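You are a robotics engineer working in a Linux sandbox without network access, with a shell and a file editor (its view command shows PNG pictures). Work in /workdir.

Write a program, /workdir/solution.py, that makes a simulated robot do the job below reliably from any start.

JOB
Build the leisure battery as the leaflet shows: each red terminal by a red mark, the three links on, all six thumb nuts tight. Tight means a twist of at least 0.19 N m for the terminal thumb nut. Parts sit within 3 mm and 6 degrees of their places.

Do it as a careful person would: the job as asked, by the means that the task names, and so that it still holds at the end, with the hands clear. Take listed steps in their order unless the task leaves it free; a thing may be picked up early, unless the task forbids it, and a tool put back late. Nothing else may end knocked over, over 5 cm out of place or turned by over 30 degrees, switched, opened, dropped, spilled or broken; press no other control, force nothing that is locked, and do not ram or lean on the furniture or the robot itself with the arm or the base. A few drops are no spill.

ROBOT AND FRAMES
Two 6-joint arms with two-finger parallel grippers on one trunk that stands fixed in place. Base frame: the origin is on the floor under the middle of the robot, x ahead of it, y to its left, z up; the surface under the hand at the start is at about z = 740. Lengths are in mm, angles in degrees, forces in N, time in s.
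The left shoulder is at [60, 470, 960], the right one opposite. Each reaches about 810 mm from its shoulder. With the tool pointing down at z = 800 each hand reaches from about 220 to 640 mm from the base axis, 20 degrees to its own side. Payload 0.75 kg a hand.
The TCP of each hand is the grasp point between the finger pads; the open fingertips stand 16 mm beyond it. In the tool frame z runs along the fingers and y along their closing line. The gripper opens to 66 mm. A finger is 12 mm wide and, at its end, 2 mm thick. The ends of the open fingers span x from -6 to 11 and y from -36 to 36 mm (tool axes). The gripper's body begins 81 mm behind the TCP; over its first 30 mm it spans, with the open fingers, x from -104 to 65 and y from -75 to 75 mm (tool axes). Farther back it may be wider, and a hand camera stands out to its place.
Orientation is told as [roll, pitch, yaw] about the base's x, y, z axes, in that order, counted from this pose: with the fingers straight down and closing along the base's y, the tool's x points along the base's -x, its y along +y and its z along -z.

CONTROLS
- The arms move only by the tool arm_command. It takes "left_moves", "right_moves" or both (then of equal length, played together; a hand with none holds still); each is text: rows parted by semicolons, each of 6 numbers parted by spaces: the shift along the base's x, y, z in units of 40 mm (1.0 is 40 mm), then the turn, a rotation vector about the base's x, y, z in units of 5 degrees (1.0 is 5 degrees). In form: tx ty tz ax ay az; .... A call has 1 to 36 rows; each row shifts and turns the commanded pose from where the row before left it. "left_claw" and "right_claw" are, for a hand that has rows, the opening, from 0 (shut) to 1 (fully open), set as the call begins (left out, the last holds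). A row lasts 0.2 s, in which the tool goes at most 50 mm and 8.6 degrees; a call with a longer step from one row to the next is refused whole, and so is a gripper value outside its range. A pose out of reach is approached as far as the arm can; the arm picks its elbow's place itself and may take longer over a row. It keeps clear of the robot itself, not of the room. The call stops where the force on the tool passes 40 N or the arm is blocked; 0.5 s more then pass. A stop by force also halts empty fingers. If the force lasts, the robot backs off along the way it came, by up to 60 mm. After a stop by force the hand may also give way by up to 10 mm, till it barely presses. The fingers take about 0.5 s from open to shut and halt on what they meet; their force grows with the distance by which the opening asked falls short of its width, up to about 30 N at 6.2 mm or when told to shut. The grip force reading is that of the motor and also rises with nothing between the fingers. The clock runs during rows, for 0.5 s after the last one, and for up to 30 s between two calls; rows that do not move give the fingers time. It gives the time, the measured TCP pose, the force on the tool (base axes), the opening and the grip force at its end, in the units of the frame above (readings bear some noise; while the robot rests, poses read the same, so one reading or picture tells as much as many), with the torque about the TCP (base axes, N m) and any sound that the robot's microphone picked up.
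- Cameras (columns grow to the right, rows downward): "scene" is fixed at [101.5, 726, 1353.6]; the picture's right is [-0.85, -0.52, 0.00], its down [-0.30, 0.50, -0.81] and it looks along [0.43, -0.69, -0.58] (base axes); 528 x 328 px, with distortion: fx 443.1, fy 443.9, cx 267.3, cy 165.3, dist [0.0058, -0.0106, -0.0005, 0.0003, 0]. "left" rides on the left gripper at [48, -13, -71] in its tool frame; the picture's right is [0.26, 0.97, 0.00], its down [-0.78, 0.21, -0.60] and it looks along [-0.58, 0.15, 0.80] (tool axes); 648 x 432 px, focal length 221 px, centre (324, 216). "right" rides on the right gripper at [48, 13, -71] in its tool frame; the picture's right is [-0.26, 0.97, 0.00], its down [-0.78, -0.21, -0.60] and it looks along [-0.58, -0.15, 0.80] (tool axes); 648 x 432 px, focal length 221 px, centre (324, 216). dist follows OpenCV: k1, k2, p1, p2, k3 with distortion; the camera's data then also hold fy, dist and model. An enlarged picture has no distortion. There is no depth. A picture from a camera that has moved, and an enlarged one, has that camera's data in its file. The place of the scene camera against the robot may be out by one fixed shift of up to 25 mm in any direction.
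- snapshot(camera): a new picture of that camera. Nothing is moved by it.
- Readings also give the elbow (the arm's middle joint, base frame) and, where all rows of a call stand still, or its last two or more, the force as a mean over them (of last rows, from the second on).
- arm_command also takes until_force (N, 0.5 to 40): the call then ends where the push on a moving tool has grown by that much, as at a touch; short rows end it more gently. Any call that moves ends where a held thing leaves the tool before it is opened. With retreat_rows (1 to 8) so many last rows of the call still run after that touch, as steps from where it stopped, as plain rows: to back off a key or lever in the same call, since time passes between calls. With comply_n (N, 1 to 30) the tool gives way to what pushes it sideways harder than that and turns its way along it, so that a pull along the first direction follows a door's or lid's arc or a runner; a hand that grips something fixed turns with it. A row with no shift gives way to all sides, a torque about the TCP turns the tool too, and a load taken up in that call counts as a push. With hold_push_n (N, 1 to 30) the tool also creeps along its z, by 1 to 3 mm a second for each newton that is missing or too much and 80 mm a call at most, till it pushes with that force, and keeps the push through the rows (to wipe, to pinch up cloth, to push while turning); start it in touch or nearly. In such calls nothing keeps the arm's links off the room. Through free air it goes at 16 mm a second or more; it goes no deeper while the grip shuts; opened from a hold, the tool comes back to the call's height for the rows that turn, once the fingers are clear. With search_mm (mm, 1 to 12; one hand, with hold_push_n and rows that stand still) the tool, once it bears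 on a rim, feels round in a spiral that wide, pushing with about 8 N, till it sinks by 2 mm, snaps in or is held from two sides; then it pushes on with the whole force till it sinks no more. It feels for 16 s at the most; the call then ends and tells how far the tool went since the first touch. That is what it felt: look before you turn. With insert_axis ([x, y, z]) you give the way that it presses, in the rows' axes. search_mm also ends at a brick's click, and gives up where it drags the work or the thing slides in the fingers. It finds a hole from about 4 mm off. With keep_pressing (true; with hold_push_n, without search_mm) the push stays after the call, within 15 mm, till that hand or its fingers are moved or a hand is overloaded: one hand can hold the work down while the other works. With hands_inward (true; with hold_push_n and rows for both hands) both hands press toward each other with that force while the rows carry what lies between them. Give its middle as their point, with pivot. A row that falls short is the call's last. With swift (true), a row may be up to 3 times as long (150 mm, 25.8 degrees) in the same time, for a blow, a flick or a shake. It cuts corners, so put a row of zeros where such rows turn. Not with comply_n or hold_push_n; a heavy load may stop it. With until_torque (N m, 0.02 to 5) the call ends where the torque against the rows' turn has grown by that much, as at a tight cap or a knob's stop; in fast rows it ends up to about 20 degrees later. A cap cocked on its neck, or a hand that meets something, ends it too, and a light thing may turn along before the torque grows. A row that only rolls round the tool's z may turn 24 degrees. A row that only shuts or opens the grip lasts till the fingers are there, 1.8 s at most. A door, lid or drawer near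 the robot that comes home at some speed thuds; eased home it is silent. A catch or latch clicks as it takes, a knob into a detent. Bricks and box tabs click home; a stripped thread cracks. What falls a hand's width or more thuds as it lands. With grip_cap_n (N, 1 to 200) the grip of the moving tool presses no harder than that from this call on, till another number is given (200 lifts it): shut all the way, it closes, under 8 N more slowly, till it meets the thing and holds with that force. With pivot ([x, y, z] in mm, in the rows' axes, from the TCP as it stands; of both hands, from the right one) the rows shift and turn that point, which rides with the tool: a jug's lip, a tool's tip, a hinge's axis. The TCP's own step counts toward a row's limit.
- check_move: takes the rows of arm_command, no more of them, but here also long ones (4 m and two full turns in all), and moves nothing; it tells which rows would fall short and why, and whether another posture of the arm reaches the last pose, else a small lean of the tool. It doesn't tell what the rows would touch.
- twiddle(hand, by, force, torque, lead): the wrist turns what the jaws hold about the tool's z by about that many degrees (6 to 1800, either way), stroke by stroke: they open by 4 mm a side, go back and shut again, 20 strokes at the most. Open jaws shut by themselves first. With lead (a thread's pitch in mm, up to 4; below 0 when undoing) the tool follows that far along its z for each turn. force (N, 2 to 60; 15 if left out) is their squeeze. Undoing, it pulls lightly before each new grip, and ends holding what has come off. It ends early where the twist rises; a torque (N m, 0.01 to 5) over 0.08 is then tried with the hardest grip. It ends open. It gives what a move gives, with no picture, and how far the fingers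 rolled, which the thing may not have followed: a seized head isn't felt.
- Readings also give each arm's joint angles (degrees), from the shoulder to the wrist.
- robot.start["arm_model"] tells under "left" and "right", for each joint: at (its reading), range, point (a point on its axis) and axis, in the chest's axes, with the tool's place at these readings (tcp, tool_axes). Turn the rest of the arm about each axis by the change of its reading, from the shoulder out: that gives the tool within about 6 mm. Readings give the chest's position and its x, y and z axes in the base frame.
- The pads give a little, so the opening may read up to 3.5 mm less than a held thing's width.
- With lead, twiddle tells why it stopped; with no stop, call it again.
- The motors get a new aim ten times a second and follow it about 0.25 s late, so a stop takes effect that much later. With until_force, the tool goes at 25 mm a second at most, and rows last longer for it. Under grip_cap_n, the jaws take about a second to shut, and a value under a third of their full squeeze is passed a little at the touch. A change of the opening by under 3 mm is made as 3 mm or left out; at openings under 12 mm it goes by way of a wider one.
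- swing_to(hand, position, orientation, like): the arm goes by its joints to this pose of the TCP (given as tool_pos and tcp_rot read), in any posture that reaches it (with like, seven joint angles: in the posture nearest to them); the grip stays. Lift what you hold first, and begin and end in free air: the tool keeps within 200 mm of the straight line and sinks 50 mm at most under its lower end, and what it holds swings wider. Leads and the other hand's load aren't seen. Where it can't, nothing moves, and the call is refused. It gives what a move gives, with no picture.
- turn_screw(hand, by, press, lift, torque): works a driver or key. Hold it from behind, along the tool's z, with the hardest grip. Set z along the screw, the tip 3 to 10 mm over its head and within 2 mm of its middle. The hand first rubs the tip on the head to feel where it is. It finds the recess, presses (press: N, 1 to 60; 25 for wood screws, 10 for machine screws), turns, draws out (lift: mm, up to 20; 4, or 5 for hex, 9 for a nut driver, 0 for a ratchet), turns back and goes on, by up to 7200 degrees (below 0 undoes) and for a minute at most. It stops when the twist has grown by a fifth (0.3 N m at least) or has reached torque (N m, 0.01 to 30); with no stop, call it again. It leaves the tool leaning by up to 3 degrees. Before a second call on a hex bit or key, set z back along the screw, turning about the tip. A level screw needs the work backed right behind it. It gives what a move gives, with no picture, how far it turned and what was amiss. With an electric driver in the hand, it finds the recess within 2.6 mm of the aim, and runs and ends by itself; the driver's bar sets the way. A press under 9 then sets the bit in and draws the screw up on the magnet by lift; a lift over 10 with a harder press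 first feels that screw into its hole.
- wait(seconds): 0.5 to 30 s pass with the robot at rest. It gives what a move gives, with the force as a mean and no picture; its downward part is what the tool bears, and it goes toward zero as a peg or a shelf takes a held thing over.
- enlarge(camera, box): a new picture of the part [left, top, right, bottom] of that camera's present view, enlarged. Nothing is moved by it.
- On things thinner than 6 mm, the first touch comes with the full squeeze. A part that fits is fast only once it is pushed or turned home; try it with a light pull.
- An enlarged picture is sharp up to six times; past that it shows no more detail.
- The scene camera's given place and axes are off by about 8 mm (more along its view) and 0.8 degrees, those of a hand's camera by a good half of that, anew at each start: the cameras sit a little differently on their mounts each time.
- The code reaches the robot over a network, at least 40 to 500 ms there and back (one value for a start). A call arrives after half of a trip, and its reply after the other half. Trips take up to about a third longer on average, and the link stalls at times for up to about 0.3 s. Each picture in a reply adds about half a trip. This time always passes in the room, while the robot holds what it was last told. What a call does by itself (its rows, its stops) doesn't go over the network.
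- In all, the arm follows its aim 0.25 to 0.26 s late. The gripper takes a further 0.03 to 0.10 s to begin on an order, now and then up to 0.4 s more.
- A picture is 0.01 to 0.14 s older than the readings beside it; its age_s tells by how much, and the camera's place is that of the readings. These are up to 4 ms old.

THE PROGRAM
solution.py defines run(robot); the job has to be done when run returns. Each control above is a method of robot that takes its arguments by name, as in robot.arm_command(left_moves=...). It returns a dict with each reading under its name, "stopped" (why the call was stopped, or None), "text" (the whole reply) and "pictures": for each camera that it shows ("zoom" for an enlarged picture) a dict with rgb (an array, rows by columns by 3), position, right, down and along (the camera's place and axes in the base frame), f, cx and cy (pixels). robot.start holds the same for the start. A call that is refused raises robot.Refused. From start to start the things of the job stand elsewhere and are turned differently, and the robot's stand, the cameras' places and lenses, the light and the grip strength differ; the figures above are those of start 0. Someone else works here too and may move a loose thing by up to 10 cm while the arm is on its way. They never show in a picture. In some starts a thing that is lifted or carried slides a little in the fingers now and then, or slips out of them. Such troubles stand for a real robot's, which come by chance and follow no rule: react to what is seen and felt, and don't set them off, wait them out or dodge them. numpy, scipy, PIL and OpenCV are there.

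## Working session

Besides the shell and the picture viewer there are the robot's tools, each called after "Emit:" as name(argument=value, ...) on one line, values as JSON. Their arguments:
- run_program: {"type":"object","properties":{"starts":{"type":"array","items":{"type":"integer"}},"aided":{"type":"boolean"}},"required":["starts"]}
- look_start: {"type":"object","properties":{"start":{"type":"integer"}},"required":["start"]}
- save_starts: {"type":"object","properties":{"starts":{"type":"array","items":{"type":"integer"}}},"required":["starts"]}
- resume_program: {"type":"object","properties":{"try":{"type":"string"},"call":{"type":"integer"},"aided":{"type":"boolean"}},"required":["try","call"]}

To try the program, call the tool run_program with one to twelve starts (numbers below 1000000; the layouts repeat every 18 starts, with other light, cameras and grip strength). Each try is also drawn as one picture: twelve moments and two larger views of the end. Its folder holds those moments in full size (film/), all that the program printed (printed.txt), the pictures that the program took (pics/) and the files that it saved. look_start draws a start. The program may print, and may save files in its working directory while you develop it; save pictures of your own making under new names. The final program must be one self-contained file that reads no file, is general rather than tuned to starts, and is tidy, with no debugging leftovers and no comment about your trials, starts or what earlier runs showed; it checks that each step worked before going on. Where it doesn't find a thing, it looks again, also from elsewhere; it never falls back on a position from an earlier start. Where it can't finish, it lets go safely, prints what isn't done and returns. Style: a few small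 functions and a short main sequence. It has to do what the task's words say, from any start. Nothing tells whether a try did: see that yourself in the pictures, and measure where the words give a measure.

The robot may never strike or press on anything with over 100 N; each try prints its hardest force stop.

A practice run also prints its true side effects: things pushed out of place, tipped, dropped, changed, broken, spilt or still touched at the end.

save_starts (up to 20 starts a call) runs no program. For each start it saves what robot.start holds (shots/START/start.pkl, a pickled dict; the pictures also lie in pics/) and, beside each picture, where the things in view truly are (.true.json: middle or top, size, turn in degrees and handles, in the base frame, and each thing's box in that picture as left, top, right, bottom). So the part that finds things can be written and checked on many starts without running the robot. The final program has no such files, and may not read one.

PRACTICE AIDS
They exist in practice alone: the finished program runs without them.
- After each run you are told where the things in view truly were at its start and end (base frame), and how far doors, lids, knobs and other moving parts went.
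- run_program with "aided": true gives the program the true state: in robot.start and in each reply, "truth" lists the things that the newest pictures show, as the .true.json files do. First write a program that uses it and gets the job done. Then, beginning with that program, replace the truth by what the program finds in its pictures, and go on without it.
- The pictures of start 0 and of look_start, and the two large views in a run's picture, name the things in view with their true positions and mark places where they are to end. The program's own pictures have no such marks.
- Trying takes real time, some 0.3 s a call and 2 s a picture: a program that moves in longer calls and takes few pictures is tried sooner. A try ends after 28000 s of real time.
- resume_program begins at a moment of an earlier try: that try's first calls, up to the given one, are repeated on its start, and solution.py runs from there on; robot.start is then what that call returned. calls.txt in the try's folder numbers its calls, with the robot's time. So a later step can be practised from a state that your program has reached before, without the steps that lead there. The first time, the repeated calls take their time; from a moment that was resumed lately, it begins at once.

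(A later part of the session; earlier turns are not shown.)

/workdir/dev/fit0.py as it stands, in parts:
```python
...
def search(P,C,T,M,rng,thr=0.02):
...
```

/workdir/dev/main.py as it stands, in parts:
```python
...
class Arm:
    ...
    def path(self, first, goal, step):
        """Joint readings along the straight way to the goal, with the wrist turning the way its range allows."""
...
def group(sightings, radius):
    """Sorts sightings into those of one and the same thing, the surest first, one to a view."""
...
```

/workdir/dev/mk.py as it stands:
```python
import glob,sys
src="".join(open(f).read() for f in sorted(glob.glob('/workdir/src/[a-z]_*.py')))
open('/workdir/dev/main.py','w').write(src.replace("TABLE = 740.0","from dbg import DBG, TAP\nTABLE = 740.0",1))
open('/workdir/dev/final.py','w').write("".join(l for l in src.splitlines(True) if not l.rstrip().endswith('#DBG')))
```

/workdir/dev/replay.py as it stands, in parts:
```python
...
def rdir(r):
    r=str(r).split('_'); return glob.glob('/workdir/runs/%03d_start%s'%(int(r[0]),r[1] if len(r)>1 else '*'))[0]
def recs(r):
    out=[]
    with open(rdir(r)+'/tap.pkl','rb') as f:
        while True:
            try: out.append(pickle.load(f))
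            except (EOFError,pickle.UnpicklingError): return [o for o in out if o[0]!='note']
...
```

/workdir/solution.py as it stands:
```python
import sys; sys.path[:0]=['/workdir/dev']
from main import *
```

```bash
cd /workdir; cat src/f_plan.py
```

```text
# ---------------------------------------------------------------- making room and bringing things within reach

HANDOVER = np.array([340.0, -10.0])


def ranked_grips(arms, grips, pose, heights):
    """The arms and grips that can take a thing at that pose, as (cost, arm, grip), the handiest first."""
    options = [(grip.cost(arm, pose, heights), arm, grip) for arm in arms for grip in grips]
    return sorted((o for o in options if o[0] < np.inf), key=lambda o: o[0])


def too_far(bench, thing, pose, limit=CARRY_REACH):
    """Whether the left arm could not bear a cell at the thing's place, or over one of its bays."""
    places = [(x, 0, 0) for x in BAY_X] if thing is bench.case else [(0, 0, 0)]
    return thing.shape.heavy and bench.left.distance(apply(pose, places)).max() > limit


def free_places(bench, thing, reserved):
    """Poses on the usable table where the thing has room all round, the nearest first."""
    turns = range(0, 360, 45) if thing.shape in FALLEN else [0] if thing.shape is NUT else (0, 30, -30, 60, -60, 90)
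    free = bench.usable & ~reserved & (bench.terrain([thing], 10)[0] < 0)
    room, edge = ndimage.distance_transform_edt(free) * GRID, outline(thing.shape)
    places = CORNER + np.argwhere(room[::3, ::3] > 10 + abs(edge[:, :2]).max(0).min()) * 3 * GRID
    for place in sorted(places, key=lambda p: np.linalg.norm(p - thing.pose[:2, 3])):
        for turned in turns:
            pose = upright(*place, yaw_of(thing.pose) + turned)
            if room[grid_index(apply(pose, edge))].min() > 10 and not too_far(bench, thing, pose, CARRY_REACH - 12):
                yield pose


def plan_carry(bench, thing, reserved=np.False_, grips=None, then=()):
    """The arm, grip and free place with which to set the thing aside, or where the left arm has one of the grips in then."""
    heights = bench.terrain([thing], 12)[0]
    grips = grips or (FITTING_GRIPS.get(thing.shape.kind, ()) if thing.shape.heavy else MOVING_GRIPS[thing.shape.name])
    options = ranked_grips(bench.arms, grips, thing.pose, bench.terrain([thing])[0])[:10]
    least, best = np.inf, None
    for pose in free_places(bench, thing, reserved) if options else ():
        total, reach = apart(pose, thing.pose) / 30, bench.left.distance(pose[:3, 3])
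        if total + options[0][0] + 8 > least:
            break
        if then and reach > 640:
            continue
        cost, arm, grip = min(((c + g.cost(a, pose @ g.landing, heights), a, g) for c, a, g in options), key=lambda o: o[0])
        if then and total + cost < least:
            total += min(reach / 5, *(g.cost(bench.left, pose, heights) for g in then))
        if total + cost < least:
            least, best = total + cost, (arm, thing, grip, pose @ grip.landing)
    return best


def carry(bench, arm, thing, grip, pose):
    DBG("carry", thing.shape.name, arm.side, grip.awkward, thing.pose[:2, 3], pose[:2, 3])  #DBG
    pick(bench, arm, thing, grip)
    put(bench, arm, pose)


def plan_clearing(bench, blockers, swept):
    """How to carry each of the things out of the swept area, or None if they don't all find a place."""
    plans, poses = [], [thing.pose for thing in blockers]
    for thing in blockers:
        plans.append(plan_carry(bench, thing, ndimage.binary_dilation(swept, iterations=3)))
        thing.pose = plans[-1][3] if plans[-1] else thing.pose
    for thing, pose in zip(blockers, poses):
        thing.pose = pose
    return plans if all(plans) else None


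def slides(bench, thing, suits):
    """Straight slides that bring the thing to a pose that suits, as (cost, things in the way, area swept, slide)."""
    heights, owners = bench.terrain([thing], 15)
    edge, start = apply(thing.pose, outline(thing.shape)), covered(thing.corners(18))
    grips = MOVING_GRIPS.get(thing.shape.name) or MOVING_GRIPS[thing.shape.kind]
    options = ranked_grips(bench.arms, grips, thing.pose, bench.terrain([thing])[0])
    for way in np.mgrid[-306:150:12.0, -150:360:12.0, 0:1].reshape(3, -1).T:
        goal = shift(*way) @ thing.pose
        if not bench.usable[grid_index(edge + way)].all() or not suits(bench, thing, goal, heights):
            continue
        for cost, arm, grip in [o for o in options[:8] if o[1].span(shift(z=o[2].clear) @ goal @ o[2].pose) < 580][:3]:
            steps = np.linspace(0 * way, way, int(np.linalg.norm(way) / 14) + 2)[1:, None]
            points = np.vstack([edge, apply(thing.pose, grip.hand)]) + steps
            met = points[(depths(heights, points) > -5) & ~start[grid_index(points)]]
            blockers = [bench.things[k] if k >= 0 else None for k in np.unique(owners[grid_index(met)])]
            if all(t in bench.loose() and t is not bench.case and not too_far(bench, t, t.pose) for t in blockers):
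                crowding = max(130 - np.linalg.norm((edge + way)[:, :2] - HANDOVER, axis=1).min(), 0)
                cost += np.linalg.norm(way) / 2 + 100 * len(blockers) + (crowding if thing is bench.case else 0)
                yield cost, blockers, covered(points[points[..., 2] < TABLE + 110]), (arm, thing, grip, way)


def clear_a_way(bench, things, suits):
    """Picks the best slide for one of the things and carries off what is in its way. Gives that slide."""
    ways = sorted((way for thing in things for way in slides(bench, thing, suits)), key=lambda way: way[0])
    for _, blockers, swept, slide in ways[:600:3]:
        clearing = plan_clearing(bench, blockers, swept)
        if clearing is not None:
            DBG("gather", slide[1].shape.name, slide[0].side, slide[2].awkward, slide[2].width, slide[3][:2], len(clearing))  #DBG
            for plan in clearing:
                carry(bench, *plan)
            return slide
    raise Trouble("there is no way to slide the %s" % things[0].shape.name)


def within_reach(bench, thing, pose, _):
    return too_far(bench, thing, pose, CARRY_REACH - 110) and not too_far(bench, thing, pose, CARRY_REACH - 18)


def gather(bench):
    """Hands over or slides the case and the cells that stand too far from the left arm."""
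    for _ in range(10):
        far = [t for t in bench.loose() if too_far(bench, t, t.pose)]
        if not far:
            return
        plan = next(filter(None, (plan_carry(bench, thing) for thing in far)), None)
        if plan:
            carry(bench, *plan)
        else:
            drag(bench, *clear_a_way(bench, far, within_reach))
    raise Trouble("the case or a cell stays out of reach")


def stand_up(bench, arm, cell, grip):
    """Raises a lying cell by its post, held so lightly that it swivels, and tips it onto its foot."""
    take(bench, arm, cell, grip)
    arm.grasp(arm.gap - 2.4)
    start = inv(cell.pose) @ arm.pose
    arc = [(3 + 93 * np.cos(a), 0, 93 * np.sin(a)) for a in np.radians([58, 70, 82, 93, 103])]
    arm.move(*(cell.pose @ shift(*(place - POST)) @ start for place in arc), step=6, weight=0.5)
    DBG("raised", arm.gap, arm.squeeze, (inv(cell.pose) @ arm.pose)[:3, 3], np.array(arm.reply[arm.side + "_contact_force"]))  #DBG
    arm.move(cell.pose @ shift(*(arc[-1] - POST)) @ shift(z=-3) @ start, step=3, weight=0.0)
    let_go(arm)


def post_grips(bench, _, pose, heights):
    return ranked_grips(bench.arms, POST_GRIPS, pose, heights)


def raise_cell(bench, cell):
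    """Stands a fallen cell up, or first shoves it to where its post can be gripped."""
    options = post_grips(bench, cell, cell.pose, bench.terrain([cell], 0)[0])
    if options:
        stand_up(bench, options[0][1], cell, options[0][2])
    else:
        shove(bench, *clear_a_way(bench, [cell], post_grips))


def turn_over(bench, part):
    """Gives a fallen part a quarter turn towards upright, or first takes it to where the hand has room for that."""
    grips = TURNING_GRIPS[part.shape]
    plan = plan_carry(bench, part, grips=grips) or plan_carry(bench, part, then=grips)
    if not plan:
        raise Trouble("no hand gets at the %s" % part.shape.name)
    carry(bench, *plan)


def set_right(bench, shape):
    """Sets fallen cells on their feet again, and small parts once no upright one is left."""
    for _ in range(8):
        fallen = [t for t in bench.things if t.shape in FALLEN and t.shape.kind == shape.kind]
        if not fallen or not shape.heavy and any(t.shape is shape for t in bench.loose()):
            return
        (raise_cell if shape.heavy else turn_over)(bench, fallen[0])
        bench.survey()


def fetch(bench, shape, seat):
    """Has the left hand pick up a part of that shape. Gives the seat, turned as suits the wrist."""
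    arm = bench.left
    seats = [seat @ spin(z=turned) for turned in range(0, 360, max(shape.turns, 10))]
    for _ in range(3):
        parts, options = [t for t in bench.loose() if t.shape is shape], []
        if not parts:
            raise Trouble("no loose %s is to be seen" % shape.name)
        for part in parts:
            for cost, _, grip in ranked_grips([arm], FITTING_GRIPS[shape.kind], part.pose, bench.terrain([part])[0]):
                for tool, turned in ((bench.case.pose @ s @ grip.pose, s) for s in seats):
                    if arm.span(tool) < 590 and cost < 60:
                        roll = arm.solve(tool)[5]
                        options.append((cost + abs(roll + 160 if shape is NUT else roll) / 20, part, grip, turned))
        if options:
            cost, part, grip, turned = min(options, key=lambda option: option[0])
            DBG("fetch", part.shape.name, cost, part.pose[:2, 3])  #DBG
            pick(bench, arm, part, grip)
            return turned
        plans = (plan_carry(bench, t, then=FITTING_GRIPS[shape.kind])
                 for t in sorted(parts, key=lambda t: arm.distance(t.pose[:3, 3])))
        plan = next(filter(None, plans), None)
        if plan:
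            carry(bench, *plan)
    raise Trouble("the left hand gets no hold on a %s" % shape.name)
```

```bash
cd /workdir; cat src/g_build.py
```

```text
# ---------------------------------------------------------------- building

TIGHT, WRIST_FRICTION = 0.19, 0.05
NUT_TURNS, WRIST_RANGE = 6.0, 165.0
LEADING, TIPPED = np.array([20.0, 45.0, 0.0]), (-6, 9)
DIP = (((-3.5, -4, -3.5), TIPPED, 2.2), ((-3.5, 3, -4.5), TIPPED, 1.5), ((-3, 3, -7), TIPPED, 4.5),
       ((2, 3, -8), TIPPED, 4), ((1.5, 2, -20), (0, 0), 0))


def compare(bench, arm, part, seat, least=0.6):
    """Looks at the part and the battery together; gives how far the part lies off its seat."""
    case = bench.case
    if arm.load:
        part.pose = arm.pose @ arm.hold
    middle = shift(seat[0, 3] / 2, 0, RIM) if part.shape.heavy else seat
    around = apply(case.pose @ middle, list(product((-75, 75), (-55, 55), [0])))
    view = look(arm, np.vstack([apply(part.pose, part.shape.edges[:, :3]), around]))
    battery = track(view, bench.battery(part), case.pose, [(part.shape, part.pose)])
    others = [(battery.shape, battery.pose)]
    seen = in_hand(view, arm, others) if arm.load else track(
        view, part.shape, battery.pose @ inv(case.pose) @ part.pose, others, lean=1, height=4)
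    error = inv(battery.pose @ seat) @ seen.pose
    DBG("compare", seen.share, seen.count, battery.share, battery.count, "err", error[:3, 3], turn_of(error[:3, :3]), "case", (battery.pose - case.pose)[:3, 3], "hold", (inv(view.tool) @ seen.pose)[:3, 3], view=view, items=[(seen.shape, seen.pose), (battery.shape, battery.pose)])  #DBG
    if battery.share < 0.65 or battery.count < 20:
        raise Trouble("the case is not where it was")
    if seen.share < least:
        raise Trouble("the %s is not as it should be" % part.shape.name)
    arm.hold = inv(view.tool) @ seen.pose
    level(battery)
    bench.note(case, battery.footing)
    part.pose = case.pose @ seat @ error
    return apply(error, part.shape.middle) - part.shape.middle


def holding(bench, arm, seat, offset):
    """The tool's pose that has the held part off its seat by that offset, given in the case's axes."""
    return bench.case.pose @ frame(seat[:3, 3]) @ offset @ frame(rotation=seat[:3, :3]) @ inv(arm.hold)


def offset_from(bench, arm, seat):
    """Where the foot of the held part lies from its seat, in the case's axes."""
    return (inv(bench.case.pose) @ arm.pose @ arm.hold)[:3, 3] - seat[:3, 3]


def lower(bench, arm, seat, end, step, patience=3):
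    """Creeps down towards that height over the seat, righting the aim at each step, until the part bears."""
    stalls, height = 0, offset_from(bench, arm, seat)[2]
    while height > end and stalls < patience:
        if arm.move(holding(bench, arm, seat, shift(z=height - step)), step=step):
            break
        before, height = height, offset_from(bench, arm, seat)[2]
        stalls = stalls + 1 if before - height < 1 else 0
        DBG("lower", offset_from(bench, arm, seat), np.array(arm.reply[arm.side + "_contact_force"]))  #DBG


def over_bay(bench, arm, seat, x, y, z, tipped=(0, 0)):
    """The tool's pose that has the held cell's leading corner so far off its corner of the bay's mouth."""
    tipping = shift(*LEADING) @ spin(*tipped) @ shift(*-LEADING)
    return holding(bench, arm, seat, shift(x, y, RIM - FLOOR + z) @ tipping)


def dip(bench, arm, seat):
    """Hangs the tipped cell's low corner into the bay, brings it up against one wall, lets it down onto the rim,
    slides it to the other wall and rights the cell there. Tells if it went in."""
    corner = apply(arm.hold, LEADING @ seat[:3, :3])

    def place():
        return apply(inv(bench.case.pose) @ arm.pose, corner) - seat[:3, 3] - LEADING - (0, 0, RIM - FLOOR)
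    arm.reach(over_bay(bench, arm, seat, -3.5, -5, 4, TIPPED), 1.5, corner, step=8, tries=2)
    DBG("high", place(), np.array(arm.reply[arm.side + "_contact_force"]))  #DBG
    for (x, y, z), tipped, depth in DIP:
        for _ in range(3):
            arm.move(over_bay(bench, arm, seat, x, y, min(z, place()[2] - 0.5), tipped), step=3)
            DBG("slide" if place()[2] < -depth else "again", place(), np.array(arm.reply[arm.side + "_contact_force"]))  #DBG
            if place()[2] < -depth:
                break
        else:
            return False
    return offset_from(bench, arm, seat)[2] < RIM - FLOOR - 12


def insert_cell(bench, arm, seat):
    """Lets the held cell down into its bay, lifting it out and aiming anew when it catches."""
    cell = arm.load
    travel(bench, arm, over_bay(bench, arm, seat, 18, 0, 22))
    for attempt in range(10):
        compare(bench, arm, cell, seat)
        arm.reach(over_bay(bench, arm, seat, 0, -4, 10, TIPPED), 2, arm.hold[:3, 3], step=10, tries=2)
        compare(bench, arm, cell, seat)
        if dip(bench, arm, seat):
            lower(bench, arm, seat, -3, 6, 2)
            if compare(bench, arm, cell, seat)[2] < 2.5:
                DBG("RESULT cell", attempt)  #DBG
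                return
        arm.reach(over_bay(bench, arm, seat, 3, 0, 16), 4, step=8, tries=3)
    raise Trouble("the %s does not go into its bay" % cell.shape.name)


def set_on_studs(bench, arm, seat):
    """Lowers the held link or nut onto its studs, lifting it and aiming anew when it lands on their tips.
    A nut that won't lift is held by its thread."""
    part = arm.load
    start, end, low_enough = (16, 3.5, 8.9) if part.shape is NUT else (18, 0.5, 4.4)
    travel(bench, arm, holding(bench, arm, seat, shift(z=start + 12)))
    for attempt in range(10):
        if compare(bench, arm, part, seat)[2] < 10.5 and part.shape is NUT:
            return
        arm.reach(holding(bench, arm, seat, shift(z=start)), 1.5, arm.hold[:3, 3], step=10, tries=2)
        compare(bench, arm, part, seat)
        lower(bench, arm, seat, end, 2.3)
        error = compare(bench, arm, part, seat)
        aside = np.hypot(*error[:2])
        if error[2] + aside / 2 < low_enough and aside < 2.8:
            DBG("RESULT", part.shape.name, attempt, error)  #DBG
            return
        arm.reach(holding(bench, arm, seat, shift(z=start + 4)), 3, step=6, tries=2)
    raise Trouble("the %s does not go onto its stud" % part.shape.name)


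def regrip(bench, arm, nut):
    """Lets go of the nut, turns the wrist back above it and comes down round it again. Gives the nut's height."""
    def over(height):
        place = apply(bench.case.pose @ nut.seat, (0, 0, height + 16))
        return upright(*place[:2], yaw_of(arm.pose @ DOWN), place[2]) @ DOWN @ shift(-2.5)
    arm.load = None
    arm.grasp(37)
    arm.roll(-WRIST_RANGE, first=arm.rows([over(33)], 8))
    height = compare(bench, arm, nut, nut.seat)[2]
    arm.move(over(height + 26), step=10)
    arm.reach(over(max(height + 13.5, 15)), 1.3, (0, 0, 12), tries=3, step=6)
    return height


def snug(arm):
    """Turns on by a few degrees at a time until the twist is well over what is asked. Gives the twist felt."""
    felt = [0.0, 0.0]
    while len(felt) < 10 and min(felt[-2:]) < 0.3 and max(felt) < 0.4 and arm.joints[5] < 168 and arm.gap > 22:
        arm.roll(arm.joints[5] + 3)
        felt.append(arm.twist)
    DBG("snug", np.array(felt[2:]) * 100, arm.gap)  #DBG
    return max(np.mean(sorted(felt)[-2:]), max(felt) - 0.08) - WRIST_FRICTION


def tighten(bench, arm, nut):
    """Runs the nut down stroke by stroke, slowly near the end, until it is low and the twist shows it tight."""
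    turns, height = 0.0, NUT_TURNS
    for stroke in range(16):
        if stroke or not arm.load:
            height = regrip(bench, arm, nut)
        before, near_end = arm.joints[5], turns > NUT_TURNS - 1.4 or height < 0.3
        stopped = arm.roll(WRIST_RANGE, 10.5 if near_end else 24, [STILL] * 2, claw=0, until_torque=0.15)
        turns += (arm.joints[5] - before) / 360
        DBG("stroke", stroke, height, turns, arm.gap, arm.twist, (inv(bench.case.pose @ nut.seat) @ arm.pose)[:3, 3])  #DBG
        if stopped and snug(arm) > TIGHT:
            DBG("RESULT tight", turns)  #DBG
            return let_go(arm)
    raise Trouble("the nut does not come tight")


def hover(bench, arm, part):
    """Holds the open hand over a part in the case."""
    arm.grip = min(FITTING_GRIPS[part.shape.kind], key=lambda grip: abs(arm.solve(part.pose @ grip.pose)[5]))
    travel(bench, arm, shift(z=arm.grip.clear + 20) @ part.pose @ arm.grip.pose, claw=44)


def part_on(bench, arm, shape, seat):
    """The part on that seat, if there is one. Where a part is missing from the table, the seat is looked at."""
    for part in bench.seated():
        if part.shape is shape and apart(part.seat, seat) < 1:
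            hover(bench, arm, part)
            return part
    count = sum(t.shape.kind == shape.kind for t in bench.things)
    if count < WANTED[shape.kind] and not too_far(bench, bench.case, bench.case.pose):
        part = Thing(shape, bench.case.pose @ seat @ shift(z=NUT_TURNS * (shape is NUT)))
        hover(bench, arm, part)
        with suppress(Trouble):
            error = compare(bench, arm, part, seat, least=0.8)
            if np.hypot(*error[:2]) < 3 and -3 < error[2] < (9 if shape is NUT else 3):
                part.seat = seat
                bench.things.append(part)
                return part
    return None


def install(bench, shape, seat):
    """Puts a part of that shape on that seat, unless one is there, and checks that it sits."""
    arm = bench.left
    part = part_on(bench, arm, shape, seat)
    if part is None:
        set_right(bench, shape)
        gather(bench)
        seat = fetch(bench, shape, seat)
        part = arm.load
        (insert_cell if shape.heavy else set_on_studs)(bench, arm, seat)
        part.seat = seat
    if shape is NUT:
        tighten(bench, arm, part)
    elif arm.load:
        let_go(arm)
    if abs(compare(bench, arm, part, part.seat)).max() > 3:
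        raise Trouble("the %s does not sit right" % shape.name)


def free_hands(bench):
    """Stands what a hand still holds back where it was taken from, and opens both hands."""
    for arm in bench.arms:
        if arm.load and arm.load.seat is None and arm.load is not bench.case:
            arm.move(shift(z=25) @ arm.pose, step=8)
            put(bench, arm, arm.load.home)
        arm.load, arm.weight = None, 0.0
        if arm.pose[2, 3] < 950:
            arm.grasp(max(arm.gap + 12, 34))


STEPS = ([(shape, shift(x, 0, FLOOR) @ spin(z=90 - 90 * side))
          for shape, x, side in zip((MINUS_CELL, LINK_CELL, LINK_CELL, PLUS_CELL), BAY_X, STUD_SIDE)]
         + [(LINK, shift(BAY_X[bay] + 23, STUD_Y * STUD_SIDE[bay], WASHER)) for bay in range(3)]
         + [(NUT, shift(BAY_X[bay + k], STUD_Y * STUD_SIDE[bay], WASHER + 2.5)) for bay in range(3) for k in (0, 1)])


def run(robot):
    robot = TAP(robot)  #DBG
    bench, steps = Bench(robot), list(STEPS)
    for _ in range(10):
        try:
            free_hands(bench)
            bench.survey()
            while steps:
                install(bench, *steps[0])
                steps.pop(0)
                DBG("DONE", len(steps), max(a.reply["t"] for a in bench.arms), save=bench)  #DBG
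            break
        except (Trouble, robot.Refused) as trouble:
            print("Looking again:", trouble)
            DBG("TROUBLE", len(steps), trouble)  #DBG
    with suppress(Trouble, robot.Refused):
        free_hands(bench)
    for arm in bench.arms:
        bench.park(arm, 66)
    print("Not done: " + ", ".join(shape.name for shape, _ in steps) if steps else "The battery is built.")
```

```bash
cd /workdir; python3 dev/mk.py; cp dev/final.py solution.py; wc solution.py; grep -n "TROUBLE\|DONE\|survey\|fetch\|carry" runs/043_start123/dbg.txt | cut -c1-260 | tail -50; cat dev/tr.py
```

```text
 1449  9511 71593 solution.py
1:66 survey 1 40 case 429 98 91; link cell 633 424 118; plus cell 597 137 41; minus cell 494 401 -112; nut 412 -174 3; nut 504 -222 3; link cell 366 295 18; nut 388 -291 0; nut 591 -291 3; nut 413 -243 0; link 550 -59 153; link 438 -89 141; link 510 -153 83; n
15:80 carry minus cell left 0.00 [493.7 401.3] [456. 384.]
36:109 carry link cell left 0.00 [365.7 295.2] [360. 432.]
53:135 fetch minus cell 6.97 [456. 384.]
82:166 DONE 12 252.50
83:166 fetch link cell 5.89 [360. 432.]
111:196 DONE 11 291.20
112:196 fetch link cell 2.93 [553.2 421. ]
144:229 DONE 10 331.60
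145:229 fetch plus cell 6.59 [516.5 273.5]
174:260 DONE 9 375.10
175:260 carry link right 0.00 [438.1 -89. ] [360.   0.]
186:279 fetch link 3.07 [360.   0.]
211:309 DONE 8 440.90
212:309 carry link right 25.00 [550.5 -58.8] [372.  12.]
221:326 fetch link 3.66 [372.  12.]
233:341 TROUBLE 8 the link slipped out of the fingers
234:409 survey 2 40 case 373 236 90; nut 412 -174 0; nut 387 -291 0; nut 505 -223 -0; nut 591 -290 6; nut 413 -244 -0; link 509 -152 84; nut 650 -182 0; [-0.5  0.  -0.2  0.7 -1.6  0.2] [ 0.1 -0.3  0.5 -1.3 -0.7 -2.7]
237:412 carry link right 0.00 [ 509.1 -152.5] [360.   0.]
248:431 fetch link 3.94 [360.   0.]
275:463 DONE 7 711.30
278:466 TROUBLE 7 no loose link is to be seen
279:534 survey 3 40 case 373 236 90; nut 505 -223 -0; nut 412 -173 0; nut 388 -292 1; nut 591 -290 -0; nut 413 -244 -0; nut 650 -182 0; [-0.5  0.  -0.2  0.7 -1.6  0.2] [ 0.1 -0.3  0.5 -1.3 -0.7 -2.7]
282:537 TROUBLE 7 no loose link is to be seen
283:605 survey 4 40 case 374 235 90; nut 412 -174 -0; nut 505 -223 0; nut 387 -291 -0; nut 413 -244 0; nut 591 -291 0; nut 651 -182 -0; [-0.5  0.  -0.2  0.7 -1.6  0.2] [ 0.1 -0.3  0.5 -1.3 -0.7 -2.7]
286:608 TROUBLE 7 no loose link is to be seen
287:676 survey 5 40 case 374 236 90; nut 412 -174 0; nut 387 -292 0; nut 505 -223 6; nut 591 -290 0; nut 413 -244 0; nut 651 -183 0; [-0.5  0.  -0.2  0.7 -1.6  0.2] [ 0.1 -0.3  0.5 -1.3 -0.7 -2.7]
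290:679 TROUBLE 7 no loose link is to be seen
291:747 survey 6 40 case 373 236 90; nut 413 -175 0; nut 505 -223 -0; nut 387 -292 3; nut 591 -291 0; nut 413 -244 -0; nut 651 -183 0; [-0.5  0.  -0.2  0.7 -1.6  0.2] [ 0.1 -0.3  0.5 -1.3 -0.7 -2.7]
294:750 TROUBLE 7 no loose link is to be seen
295:818 survey 7 40 case 374 234 90; nut 412 -174 0; nut 505 -223 0; nut 412 -243 -0; nut 592 -291 0; nut 388 -292 -0; nut 651 -182 -0; [-0.5  0.  -0.2  0.7 -1.6  0.2] [ 0.1 -0.3  0.5 -1.3 -0.7 -2.7]
298:821 TROUBLE 7 no loose link is to be seen
299:889 survey 8 40 case 374 236 90; nut 412 -174 0; nut 387 -292 0; nut 505 -223 -0; nut 591 -291 -0; nut 412 -244 0; nut 651 -182 -0; [-0.5  0.  -0.2  0.7 -1.6  0.2] [ 0.1 -0.3  0.5 -1.3 -0.7 -2.7]
302:892 TROUBLE 7 no loose link is to be seen
303:960 survey 9 40 case 374 234 90; nut 412 -174 0; nut 505 -223 0; nut 388 -292 -0; nut 591 -290 0; nut 413 -244 -0; nut 650 -183 0; [-0.5  0.  -0.2  0.7 -1.6  0.2] [ 0.1 -0.3  0.5 -1.3 -0.7 -2.7]
306:963 TROUBLE 7 no loose link is to be seen
307:1031 survey 10 40 case 374 234 90; nut 412 -174 -0; nut 505 -223 0; nut 387 -292 0; nut 413 -244 0; nut 591 -291 0; nut 649 -183 -0; [-0.5  0.  -0.2  0.7 -1.6  0.2] [ 0.1 -0.3  0.5 -1.3 -0.7 -2.7]
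310:1034 TROUBLE 7 no loose link is to be seen
"""tr.py RUN from to name : true place of the named things over the calls"""
import sys; sys.path[:0]=['/workdir/dev']
from replay import *
R=recs(sys.argv[1]); last=None
for n in range(int(sys.argv[2]),int(sys.argv[3])+1):
    T=[(t['centre'],t['yaw'],t['tilt']) for t in R[n][2].get('truth',[]) if sys.argv[4] in t['name']]
    if T!=last: print(n,R[n][0],R[n][2].get('t'),T); last=T
```

Emit:
run_program(starts=[200,201])

```text
start 200: the program ran to its end; ended at 1679 s after 1019 calls; force stops 1, the hardest at 40 N; side effects: none; picture: runs/044_start200/film.png
truly, at the start (base frame, mm): cell case middle [426.0, -2.0, 764.0], turned -90.0 degrees; minus end cell middle [509.0, 176.0, 791.0], turned -32.0 degrees; link cell middle [273.0, 38.0, 789.0], turned 143.0 degrees; link cell middle [288.0, 178.0, 789.0], turned 163.0 degrees; plus end cell middle [483.0, 302.0, 791.0], turned 156.0 degrees; copper cell link middle [306.0, -221.0, 746.0], turned -138.0 degrees; copper cell link middle [444.0, -203.0, 746.0], turned 150.0 degrees; copper cell link middle [519.0, -192.0, 746.0], turned 56.0 degrees; terminal thumb nut middle [271.0, -390.0, 751.0], turned 85.0 degrees; terminal thumb nut middle [373.0, -287.0, 751.0], turned -157.0 degrees; terminal thumb nut middle [437.0, -423.0, 751.0], turned -141.0 degrees; terminal thumb nut middle [440.0, -325.0, 751.0], turned -158.0 degrees; terminal thumb nut middle [495.0, -337.0, 751.0], turned 117.0 degrees; terminal thumb nut middle [610.0, -170.0, 751.0], turned -25.0 degrees; battery leaflet middle [678.0, 93.0, 873.0], turned -88.0 degrees; large burner lid middle [330.0, -490.0, 747.0], turned -90.0 degrees
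truly, at the end (base frame, mm): cell case middle [452.0, 221.0, 764.0], turned -91.0 degrees; minus end cell middle [454.0, 308.0, 798.0], turned -91.0 degrees; link cell middle [453.0, 262.0, 796.0], turned 89.0 degrees; link cell middle [451.0, 216.0, 796.0], turned -91.0 degrees; plus end cell middle [450.0, 171.0, 798.0], turned 89.0 degrees; copper cell link middle [482.0, 284.0, 837.0], turned 91.0 degrees; copper cell link middle [424.0, 239.0, 837.0], turned 90.0 degrees; copper cell link middle [478.0, 193.0, 837.0], turned -89.0 degrees; terminal thumb nut middle [423.0, 217.0, 845.0], turned -92.0 degrees; terminal thumb nut middle [482.0, 307.0, 845.0], turned 27.0 degrees; terminal thumb nut middle [478.0, 170.0, 845.0], turned 33.0 degrees; terminal thumb nut middle [425.0, 263.0, 845.0], turned 23.0 degrees; terminal thumb nut middle [479.0, 216.0, 845.0], turned -61.0 degrees; terminal thumb nut middle [481.0, 262.0, 845.0], turned 164.0 degrees; large burner lid middle [330.0, -490.0, 747.0], turned -90.0 degrees; small burner crown middle [316.0, -576.0, 750.0], turned -130.0 degrees
Looking again: the link cell slipped out of the fingers
Looking again: the link cell slipped out of the fingers
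The battery is built.

start 201: the program ran to its end; ended at 1805 s after 973 calls; force stops 1, the hardest at 40 N; side effects: none; picture: runs/044_start201/film.png
truly, at the start (base frame, mm): cell case middle [446.0, 179.0, 764.0], turned -104.0 degrees; minus end cell middle [266.0, 216.0, 791.0], turned 9.0 degrees; link cell middle [394.0, 456.0, 789.0], turned -115.0 degrees; link cell middle [240.0, 325.0, 789.0], turned -180.0 degrees; plus end cell middle [479.0, 351.0, 791.0], turned -85.0 degrees; copper cell link middle [317.0, 8.0, 746.0], turned -6.0 degrees; copper cell link middle [388.0, -45.0, 746.0], turned -92.0 degrees; copper cell link middle [495.0, 8.0, 746.0], turned 162.0 degrees; terminal thumb nut middle [272.0, -111.0, 751.0], turned 47.0 degrees; terminal thumb nut middle [293.0, -40.0, 751.0], turned 46.0 degrees; terminal thumb nut middle [386.0, -194.0, 751.0], turned 77.0 degrees; terminal thumb nut middle [431.0, -91.0, 751.0], turned 22.0 degrees; terminal thumb nut middle [506.0, -111.0, 751.0], turned -11.0 degrees; terminal thumb nut middle [563.0, 4.0, 751.0], turned -59.0 degrees; battery leaflet middle [663.0, 281.0, 873.0], turned -94.0 degrees; large burner lid middle [330.0, -290.0, 747.0], turned -90.0 degrees
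truly, at the end (base frame, mm): cell case middle [433.0, 179.0, 764.0], turned -110.0 degrees; minus end cell middle [463.0, 261.0, 798.0], turned -110.0 degrees; link cell middle [431.0, 175.0, 796.0], turned -110.0 degrees; link cell middle [447.0, 218.0, 796.0], turned 70.0 degrees; plus end cell middle [415.0, 132.0, 798.0], turned 70.0 degrees; copper cell link middle [481.0, 229.0, 837.0], turned -108.0 degrees; copper cell link middle [413.0, 206.0, 837.0], turned -107.0 degrees; copper cell link middle [449.0, 143.0, 837.0], turned 72.0 degrees; terminal thumb nut middle [473.0, 208.0, 845.0], turned 104.0 degrees; terminal thumb nut middle [490.0, 251.0, 845.0], turned -129.0 degrees; terminal thumb nut middle [442.0, 123.0, 845.0], turned -117.0 degrees; terminal thumb nut middle [421.0, 228.0, 845.0], turned -168.0 degrees; terminal thumb nut middle [458.0, 165.0, 845.0], turned 166.0 degrees; terminal thumb nut middle [405.0, 185.0, 845.0], turned 116.0 degrees; small burner crown middle [316.0, -377.0, 750.0], turned -130.0 degrees; large burner lid middle [330.0, -290.0, 747.0], turned -90.0 degrees
Looking again: the minus cell slipped out of the fingers
Looking again: the link cell slipped out of the fingers
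Looking again: the link slipped out of the fingers
Looking again: the case is not where it was
The battery is built.
```

```bash
cd /workdir; ls runs | tail -4; python3 dev/tr.py 043_start123 326 345 link | cut -c1-400; sed -n 218,236p runs/043_start123/dbg.txt | cut -c1-220
```

```text
043_start122
043_start123
044_start200
044_start201
318 grasp link 14.80 33.00 [-1.2 -0.9  0.6]
321 reach right [ 1.2 -2.7  0.3] [-0.1  0.1  0.3] [-0.4  0.   0.1  0.5 -0.  -0.5]
322 put 0.89 47 [-1.  -1.   0.4] 1.95
326 fetch link 3.66 [372.  12.]
330 reach left [-0.3 -2.9 -3.9] [ 0.  -0.2  0.2] [-0.3 -0.1 -0.7  0.   0.6 -0.1]
331 locate link 0.92 71 [ 4.3  8.5 -1. ] [-0.2  0.7]
332 reach left [0.6 1.5 3.5] [ 0.1  0.2 -0.3] [ 0.2  0.2  0.3 -0.2 -0.4 -0.1]
333 reach left [-0.7 -0.7 -0.6] [-0.2  0.   0.2] [-0.1  0.2 -0.6  0.2  0.5 -0. ]
334 locate link 0.99 68 [-0.2 -0.2 -0.7] [-0.9  0.1]
335 reach left [ 0.5 -1.7 -1.9] [ 0.4 -0.2 -0.2] [-0.1 -0.4  0.4 -0.3 -0.3 -0.1]
336 reach left [ 1.8 -0.7  0.8] [-0.1  0.1  0.3] [-0.2 -0.1  0.3  0.  -0.1  0.1]
337 reach left [-1.1  0.6  1.1] [-0.4  0.  -0. ] [-0.   0.4 -0.7  0.4  0.4 -0.2]
338 reach left [-0.6 -0.1  1.2] [ 0.1 -0.2  0.2] [ 0.   0.1  0.  -0.  -0.3  0.2]
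339 grasp link 17.20 33.80 [ 0.3 -0.2  1.4]
341 STOP left [385.3  70.5 886.2] stopped in row 8 (left hand): the held thing left the tool; the commanded pose is now the 
341 TROUBLE 8 the link slipped out of the fingers
409 survey 2 40 case 373 236 90; nut 412 -174 0; nut 387 -291 0; nut 505 -223 -0; nut 591 -290 6; nut 413 -244 -0; link 509 -152 84; nut 650 -182 0; [-0.5  0.  -0.2  0.7 -1.6  0.2] [ 0.1 -0.3  0.5 -1.3 -0.7 -2.7]
411 reach left [ 1.1  1.4 -1.8] [-0.1  0.   0.3] [ 0.2 -0.1 -0.2  0.1  0.2  0.4]
412 compare 0.46 61 0.89 256 err [-2.3 -5.5 -0.6] [ 0.2 -0.1 -2. ] case [-0.7  0.   0.4] hold [-0.9  4.4 51.9]Traceback (most recent call last):
  File "/workdir/dev/tr.py", line 4, in <module>
    R=recs(sys.argv[1]); last=None
  File "/workdir/dev/replay.py", line 11, in recs
    with open(rdir(r)+'/tap.pkl','rb') as f:
              ~~~~^^^
  File "/workdir/dev/replay.py", line 8, in rdir
    r=str(r).split('_'); return glob.glob('/workdir/runs/%03d_start%s'%(int(r[0]),r[1] if len(r)>1 else '*'))[0]
                                ~~~~~~~~~~~~~~~~~~~~~~~~~~~~~~~~~~~~~~~~~~~~~~~~~~~~~~~~~~~~~~~~~~~~~~~~~~~~~^^^
IndexError: list index out of range
```

View /workdir/runs/043_start123/film.png

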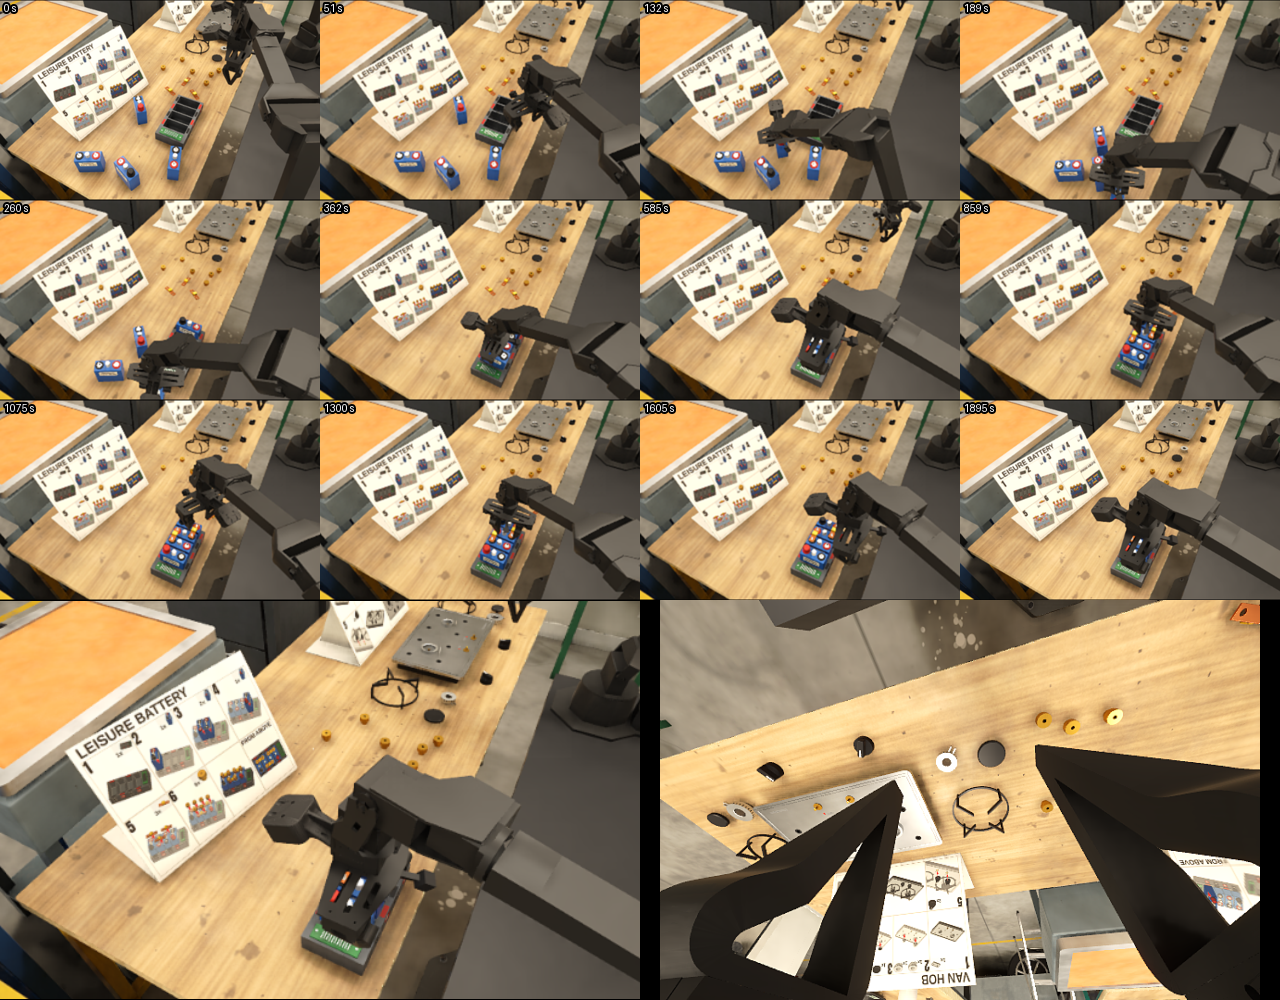

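```bash
cd /workdir; python3 dev/tr.py 43_123 338 420 "copper" | cut -c1-400; cat dev/replay.py; cat dev/tfall.py; cat dev/ov.py
```

```text
338 arm_command 485.3 [([342.0, 173.0, 837.0], 90.0, 0), ([507.0, -150.0, 746.0], -96.0, 0), ([368.0, 22.0, 746.0], -27.0, 0)]
339 arm_command 486.5 [([342.0, 173.0, 837.0], 90.0, 0), ([507.0, -150.0, 746.0], -96.0, 0), ([368.0, 22.0, 747.0], -27.0, 0)]
340 arm_command 487.7 [([342.0, 173.0, 837.0], 90.0, 0), ([507.0, -150.0, 746.0], -96.0, 0), ([366.0, 24.0, 763.0], -27.0, 1)]
341 arm_command 490.3 [([342.0, 173.0, 837.0], 90.0, 0), ([507.0, -150.0, 746.0], -96.0, 0), ([321.0, 2.0, 746.0], -116.0, 180)]
"""offline replay of a tap.pkl: replay.py RUN[_start] -> runs solution.run on the recorded replies"""
import sys,glob,pickle,os,numpy as np
sys.path[:0]=['/workdir/dev','/workdir']
from tap import unpack
class End(BaseException): pass
class Refused(Exception): pass
def rdir(r):
    r=str(r).split('_'); return glob.glob('/workdir/runs/%03d_start%s'%(int(r[0]),r[1] if len(r)>1 else '*'))[0]
def recs(r):
    out=[]
    with open(rdir(r)+'/tap.pkl','rb') as f:
        while True:
            try: out.append(pickle.load(f))
            except (EOFError,pickle.UnpicklingError): return [o for o in out if o[0]!='note']
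class Replay:
    Refused=Refused
    def __init__(s,r,until=None):
        s.R=recs(r); s.start=unpack(s.R[0][2]); s.n=0; s.until=until or len(s.R)-1; s.last=s.start
    def note(s,**k): pass
    def __getattr__(s,name):
        def f(**k):
            if s.n>=s.until or s.R[s.n+1][0]!=name: raise End(s.n,name)
            s.n+=1; s.last=unpack(s.R[s.n][2]); return s.last
        return f
def setup(r,until=None,d='/workdir/tmp/re'):
    import dbg,shutil
    shutil.rmtree(d,ignore_errors=True); os.makedirs(d); dbg.STATE.update(dir=d,f=None)
    robot=dbg.STATE['tap']=Replay(r,until); return robot
"""tfall.py RUN state from to [shapes] : spots shapes in recorded survey pictures and lists the groups"""
import sys; sys.path[:0]=['/workdir/dev']
from replay import *
from main import *
from exp_dip import load_state
import time,dbg
from sheet import sheet
np.set_printoptions(precision=1,suppress=True,linewidth=200)
def views(run,state,a,b):
    R=recs(run)
    class Rb: start=R[0][2]
    B=Bench(Rb); load_state(B,state); V=[]
    for n in range(a,min(b,len(R))):
        if R[n][0] in('snapshot','enlarge'):
            side=R[n][1]['camera']; arm=getattr(B,side); arm.bias=arm.usual_bias
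            m=max(k for k in range(n) if R[k][0] in ('arm_command','start')); arm.read(R[m][2])
            V.append(View(arm,list(unpack(R[n][2])['pictures'].values())[0])); V[-1].n=n
    return B,V,R
if __name__=='__main__':
    B,V,R=views(sys.argv[1],sys.argv[2],int(sys.argv[3]),int(sys.argv[4])); S=[]
    for shape in (B.battery(),*CELLS,LINK,NUT,*FALLEN):
        if len(sys.argv)>5 and shape.kind not in sys.argv[5]: continue
        t=time.time(); S+=[s for v in V for s in spot(v,shape,(420,v.camera[1,3]),380)]; print(shape.name,'%.1fs'%(time.time()-t),end='; ')
    print(len(V))
    G=group(S,15)
    for g in G: print(g[0].footing[:2,3],'%.0f'%yaw_of(g[0].footing),' | '.join('%s %.2f/%d'%(s.shape.name,s.share,s.count) for s in g[:6]))
    print([(t.shape.name,t.pose[:2,3].round().tolist()) for t in B.identify(G) if t.shape in FALLEN])
"""ov.py RUN[_start] from to [cols] [width] [pattern]"""
import sys,glob,cv2,os
from sheet import sheet
a=sys.argv; r=a[1].split('_'); d=glob.glob('/workdir/runs/%03d_start%s'%(int(r[0]),r[1] if len(r)>1 else '*'))[0] if a[1]!='re' else '/workdir/tmp/re'
F=[f for f in sorted(glob.glob(d+'/ov/*.jpg')) if int(a[2])<=int(os.path.basename(f)[:4])<=int(a[3]) and (len(a)<7 or any(p in f for p in a[6].split(',')))]
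sheet([cv2.imread(f) for f in F[:20]],'/workdir/tmp/s.png',int(a[4]) if len(a)>4 else 3,int(a[5]) if len(a)>5 else None); print(len(F))
```

```bash
cd /workdir; grep -c "slipped" runs/*/dbg.txt 2>/dev/null | grep -v ":0" ; grep "slipped" runs/044*/printed.txt; cat > dev/tslips.py <<'E'
"""tslips.py RUN_start ... : where slipped parts came to rest"""
import sys,re; sys.path[:0]=['/workdir/dev']
from replay import *
for r in sys.argv[1:]:
    d=rdir(r); L=[l for l in open(d+'/dbg.txt') if 'slipped' in l]
    if not L: continue
    R=recs(r)
    for l in L:
        n=int(l.split()[0]); name=re.search('the (.*) slipped',l).group(1)
        key='copper' if name=='link' else 'thumb nut' if 'nut' in name else 'cell'
        side='left' if 'left_moves' in R[n][1] else 'right'
        T=lambda k:[(t['centre'],t['yaw'],t['tilt']) for t in R[k][2].get('truth',[]) if key in t['name'] and 'case' not in t['name'] and (key!='cell' or 'copper' not in t['name'])]
        before=T(n-1); after=[]
        for k in range(n,min(n+30,len(R))):
            for t in T(k):
                if t not in before and t not in after: after.append(t)
        print(r,n,name,side,np.round(R[n][2][side+'_tool_pos']),[a for a in after if a[2]>3 or a[0][2]>760][:3], len(after))
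E
python3 dev/tslips.py $(ls runs | awk -F'_start' '$1>=30 && $1<=43 {print $1"_"$2}') 2>&1 | cut -c1-260
```

```text
runs/029_start2/dbg.txt:2
runs/029_start4/dbg.txt:1
runs/038_start100/dbg.txt:1
runs/038_start103/dbg.txt:2
runs/038_start105/dbg.txt:2
runs/038_start109/dbg.txt:1
runs/038_start110/dbg.txt:1
runs/043_start113/dbg.txt:1
runs/043_start118/dbg.txt:2
runs/043_start119/dbg.txt:1
runs/043_start121/dbg.txt:1
runs/043_start123/dbg.txt:1
runs/044_start200/printed.txt:Looking again: the link cell slipped out of the fingers
runs/044_start200/printed.txt:Looking again: the link cell slipped out of the fingers
runs/044_start201/printed.txt:Looking again: the minus cell slipped out of the fingers
runs/044_start201/printed.txt:Looking again: the link cell slipped out of the fingers
runs/044_start201/printed.txt:Looking again: the link slipped out of the fingers
Traceback (most recent call last):
  File "/workdir/dev/tslips.py", line 5, in <module>
    d=rdir(r); L=[l for l in open(d+'/dbg.txt') if 'slipped' in l]
                             ~~~~^^^^^^^^^^^^^^
FileNotFoundError: [Errno 2] No such file or directory: '/workdir/runs/032_start11/dbg.txt'
```

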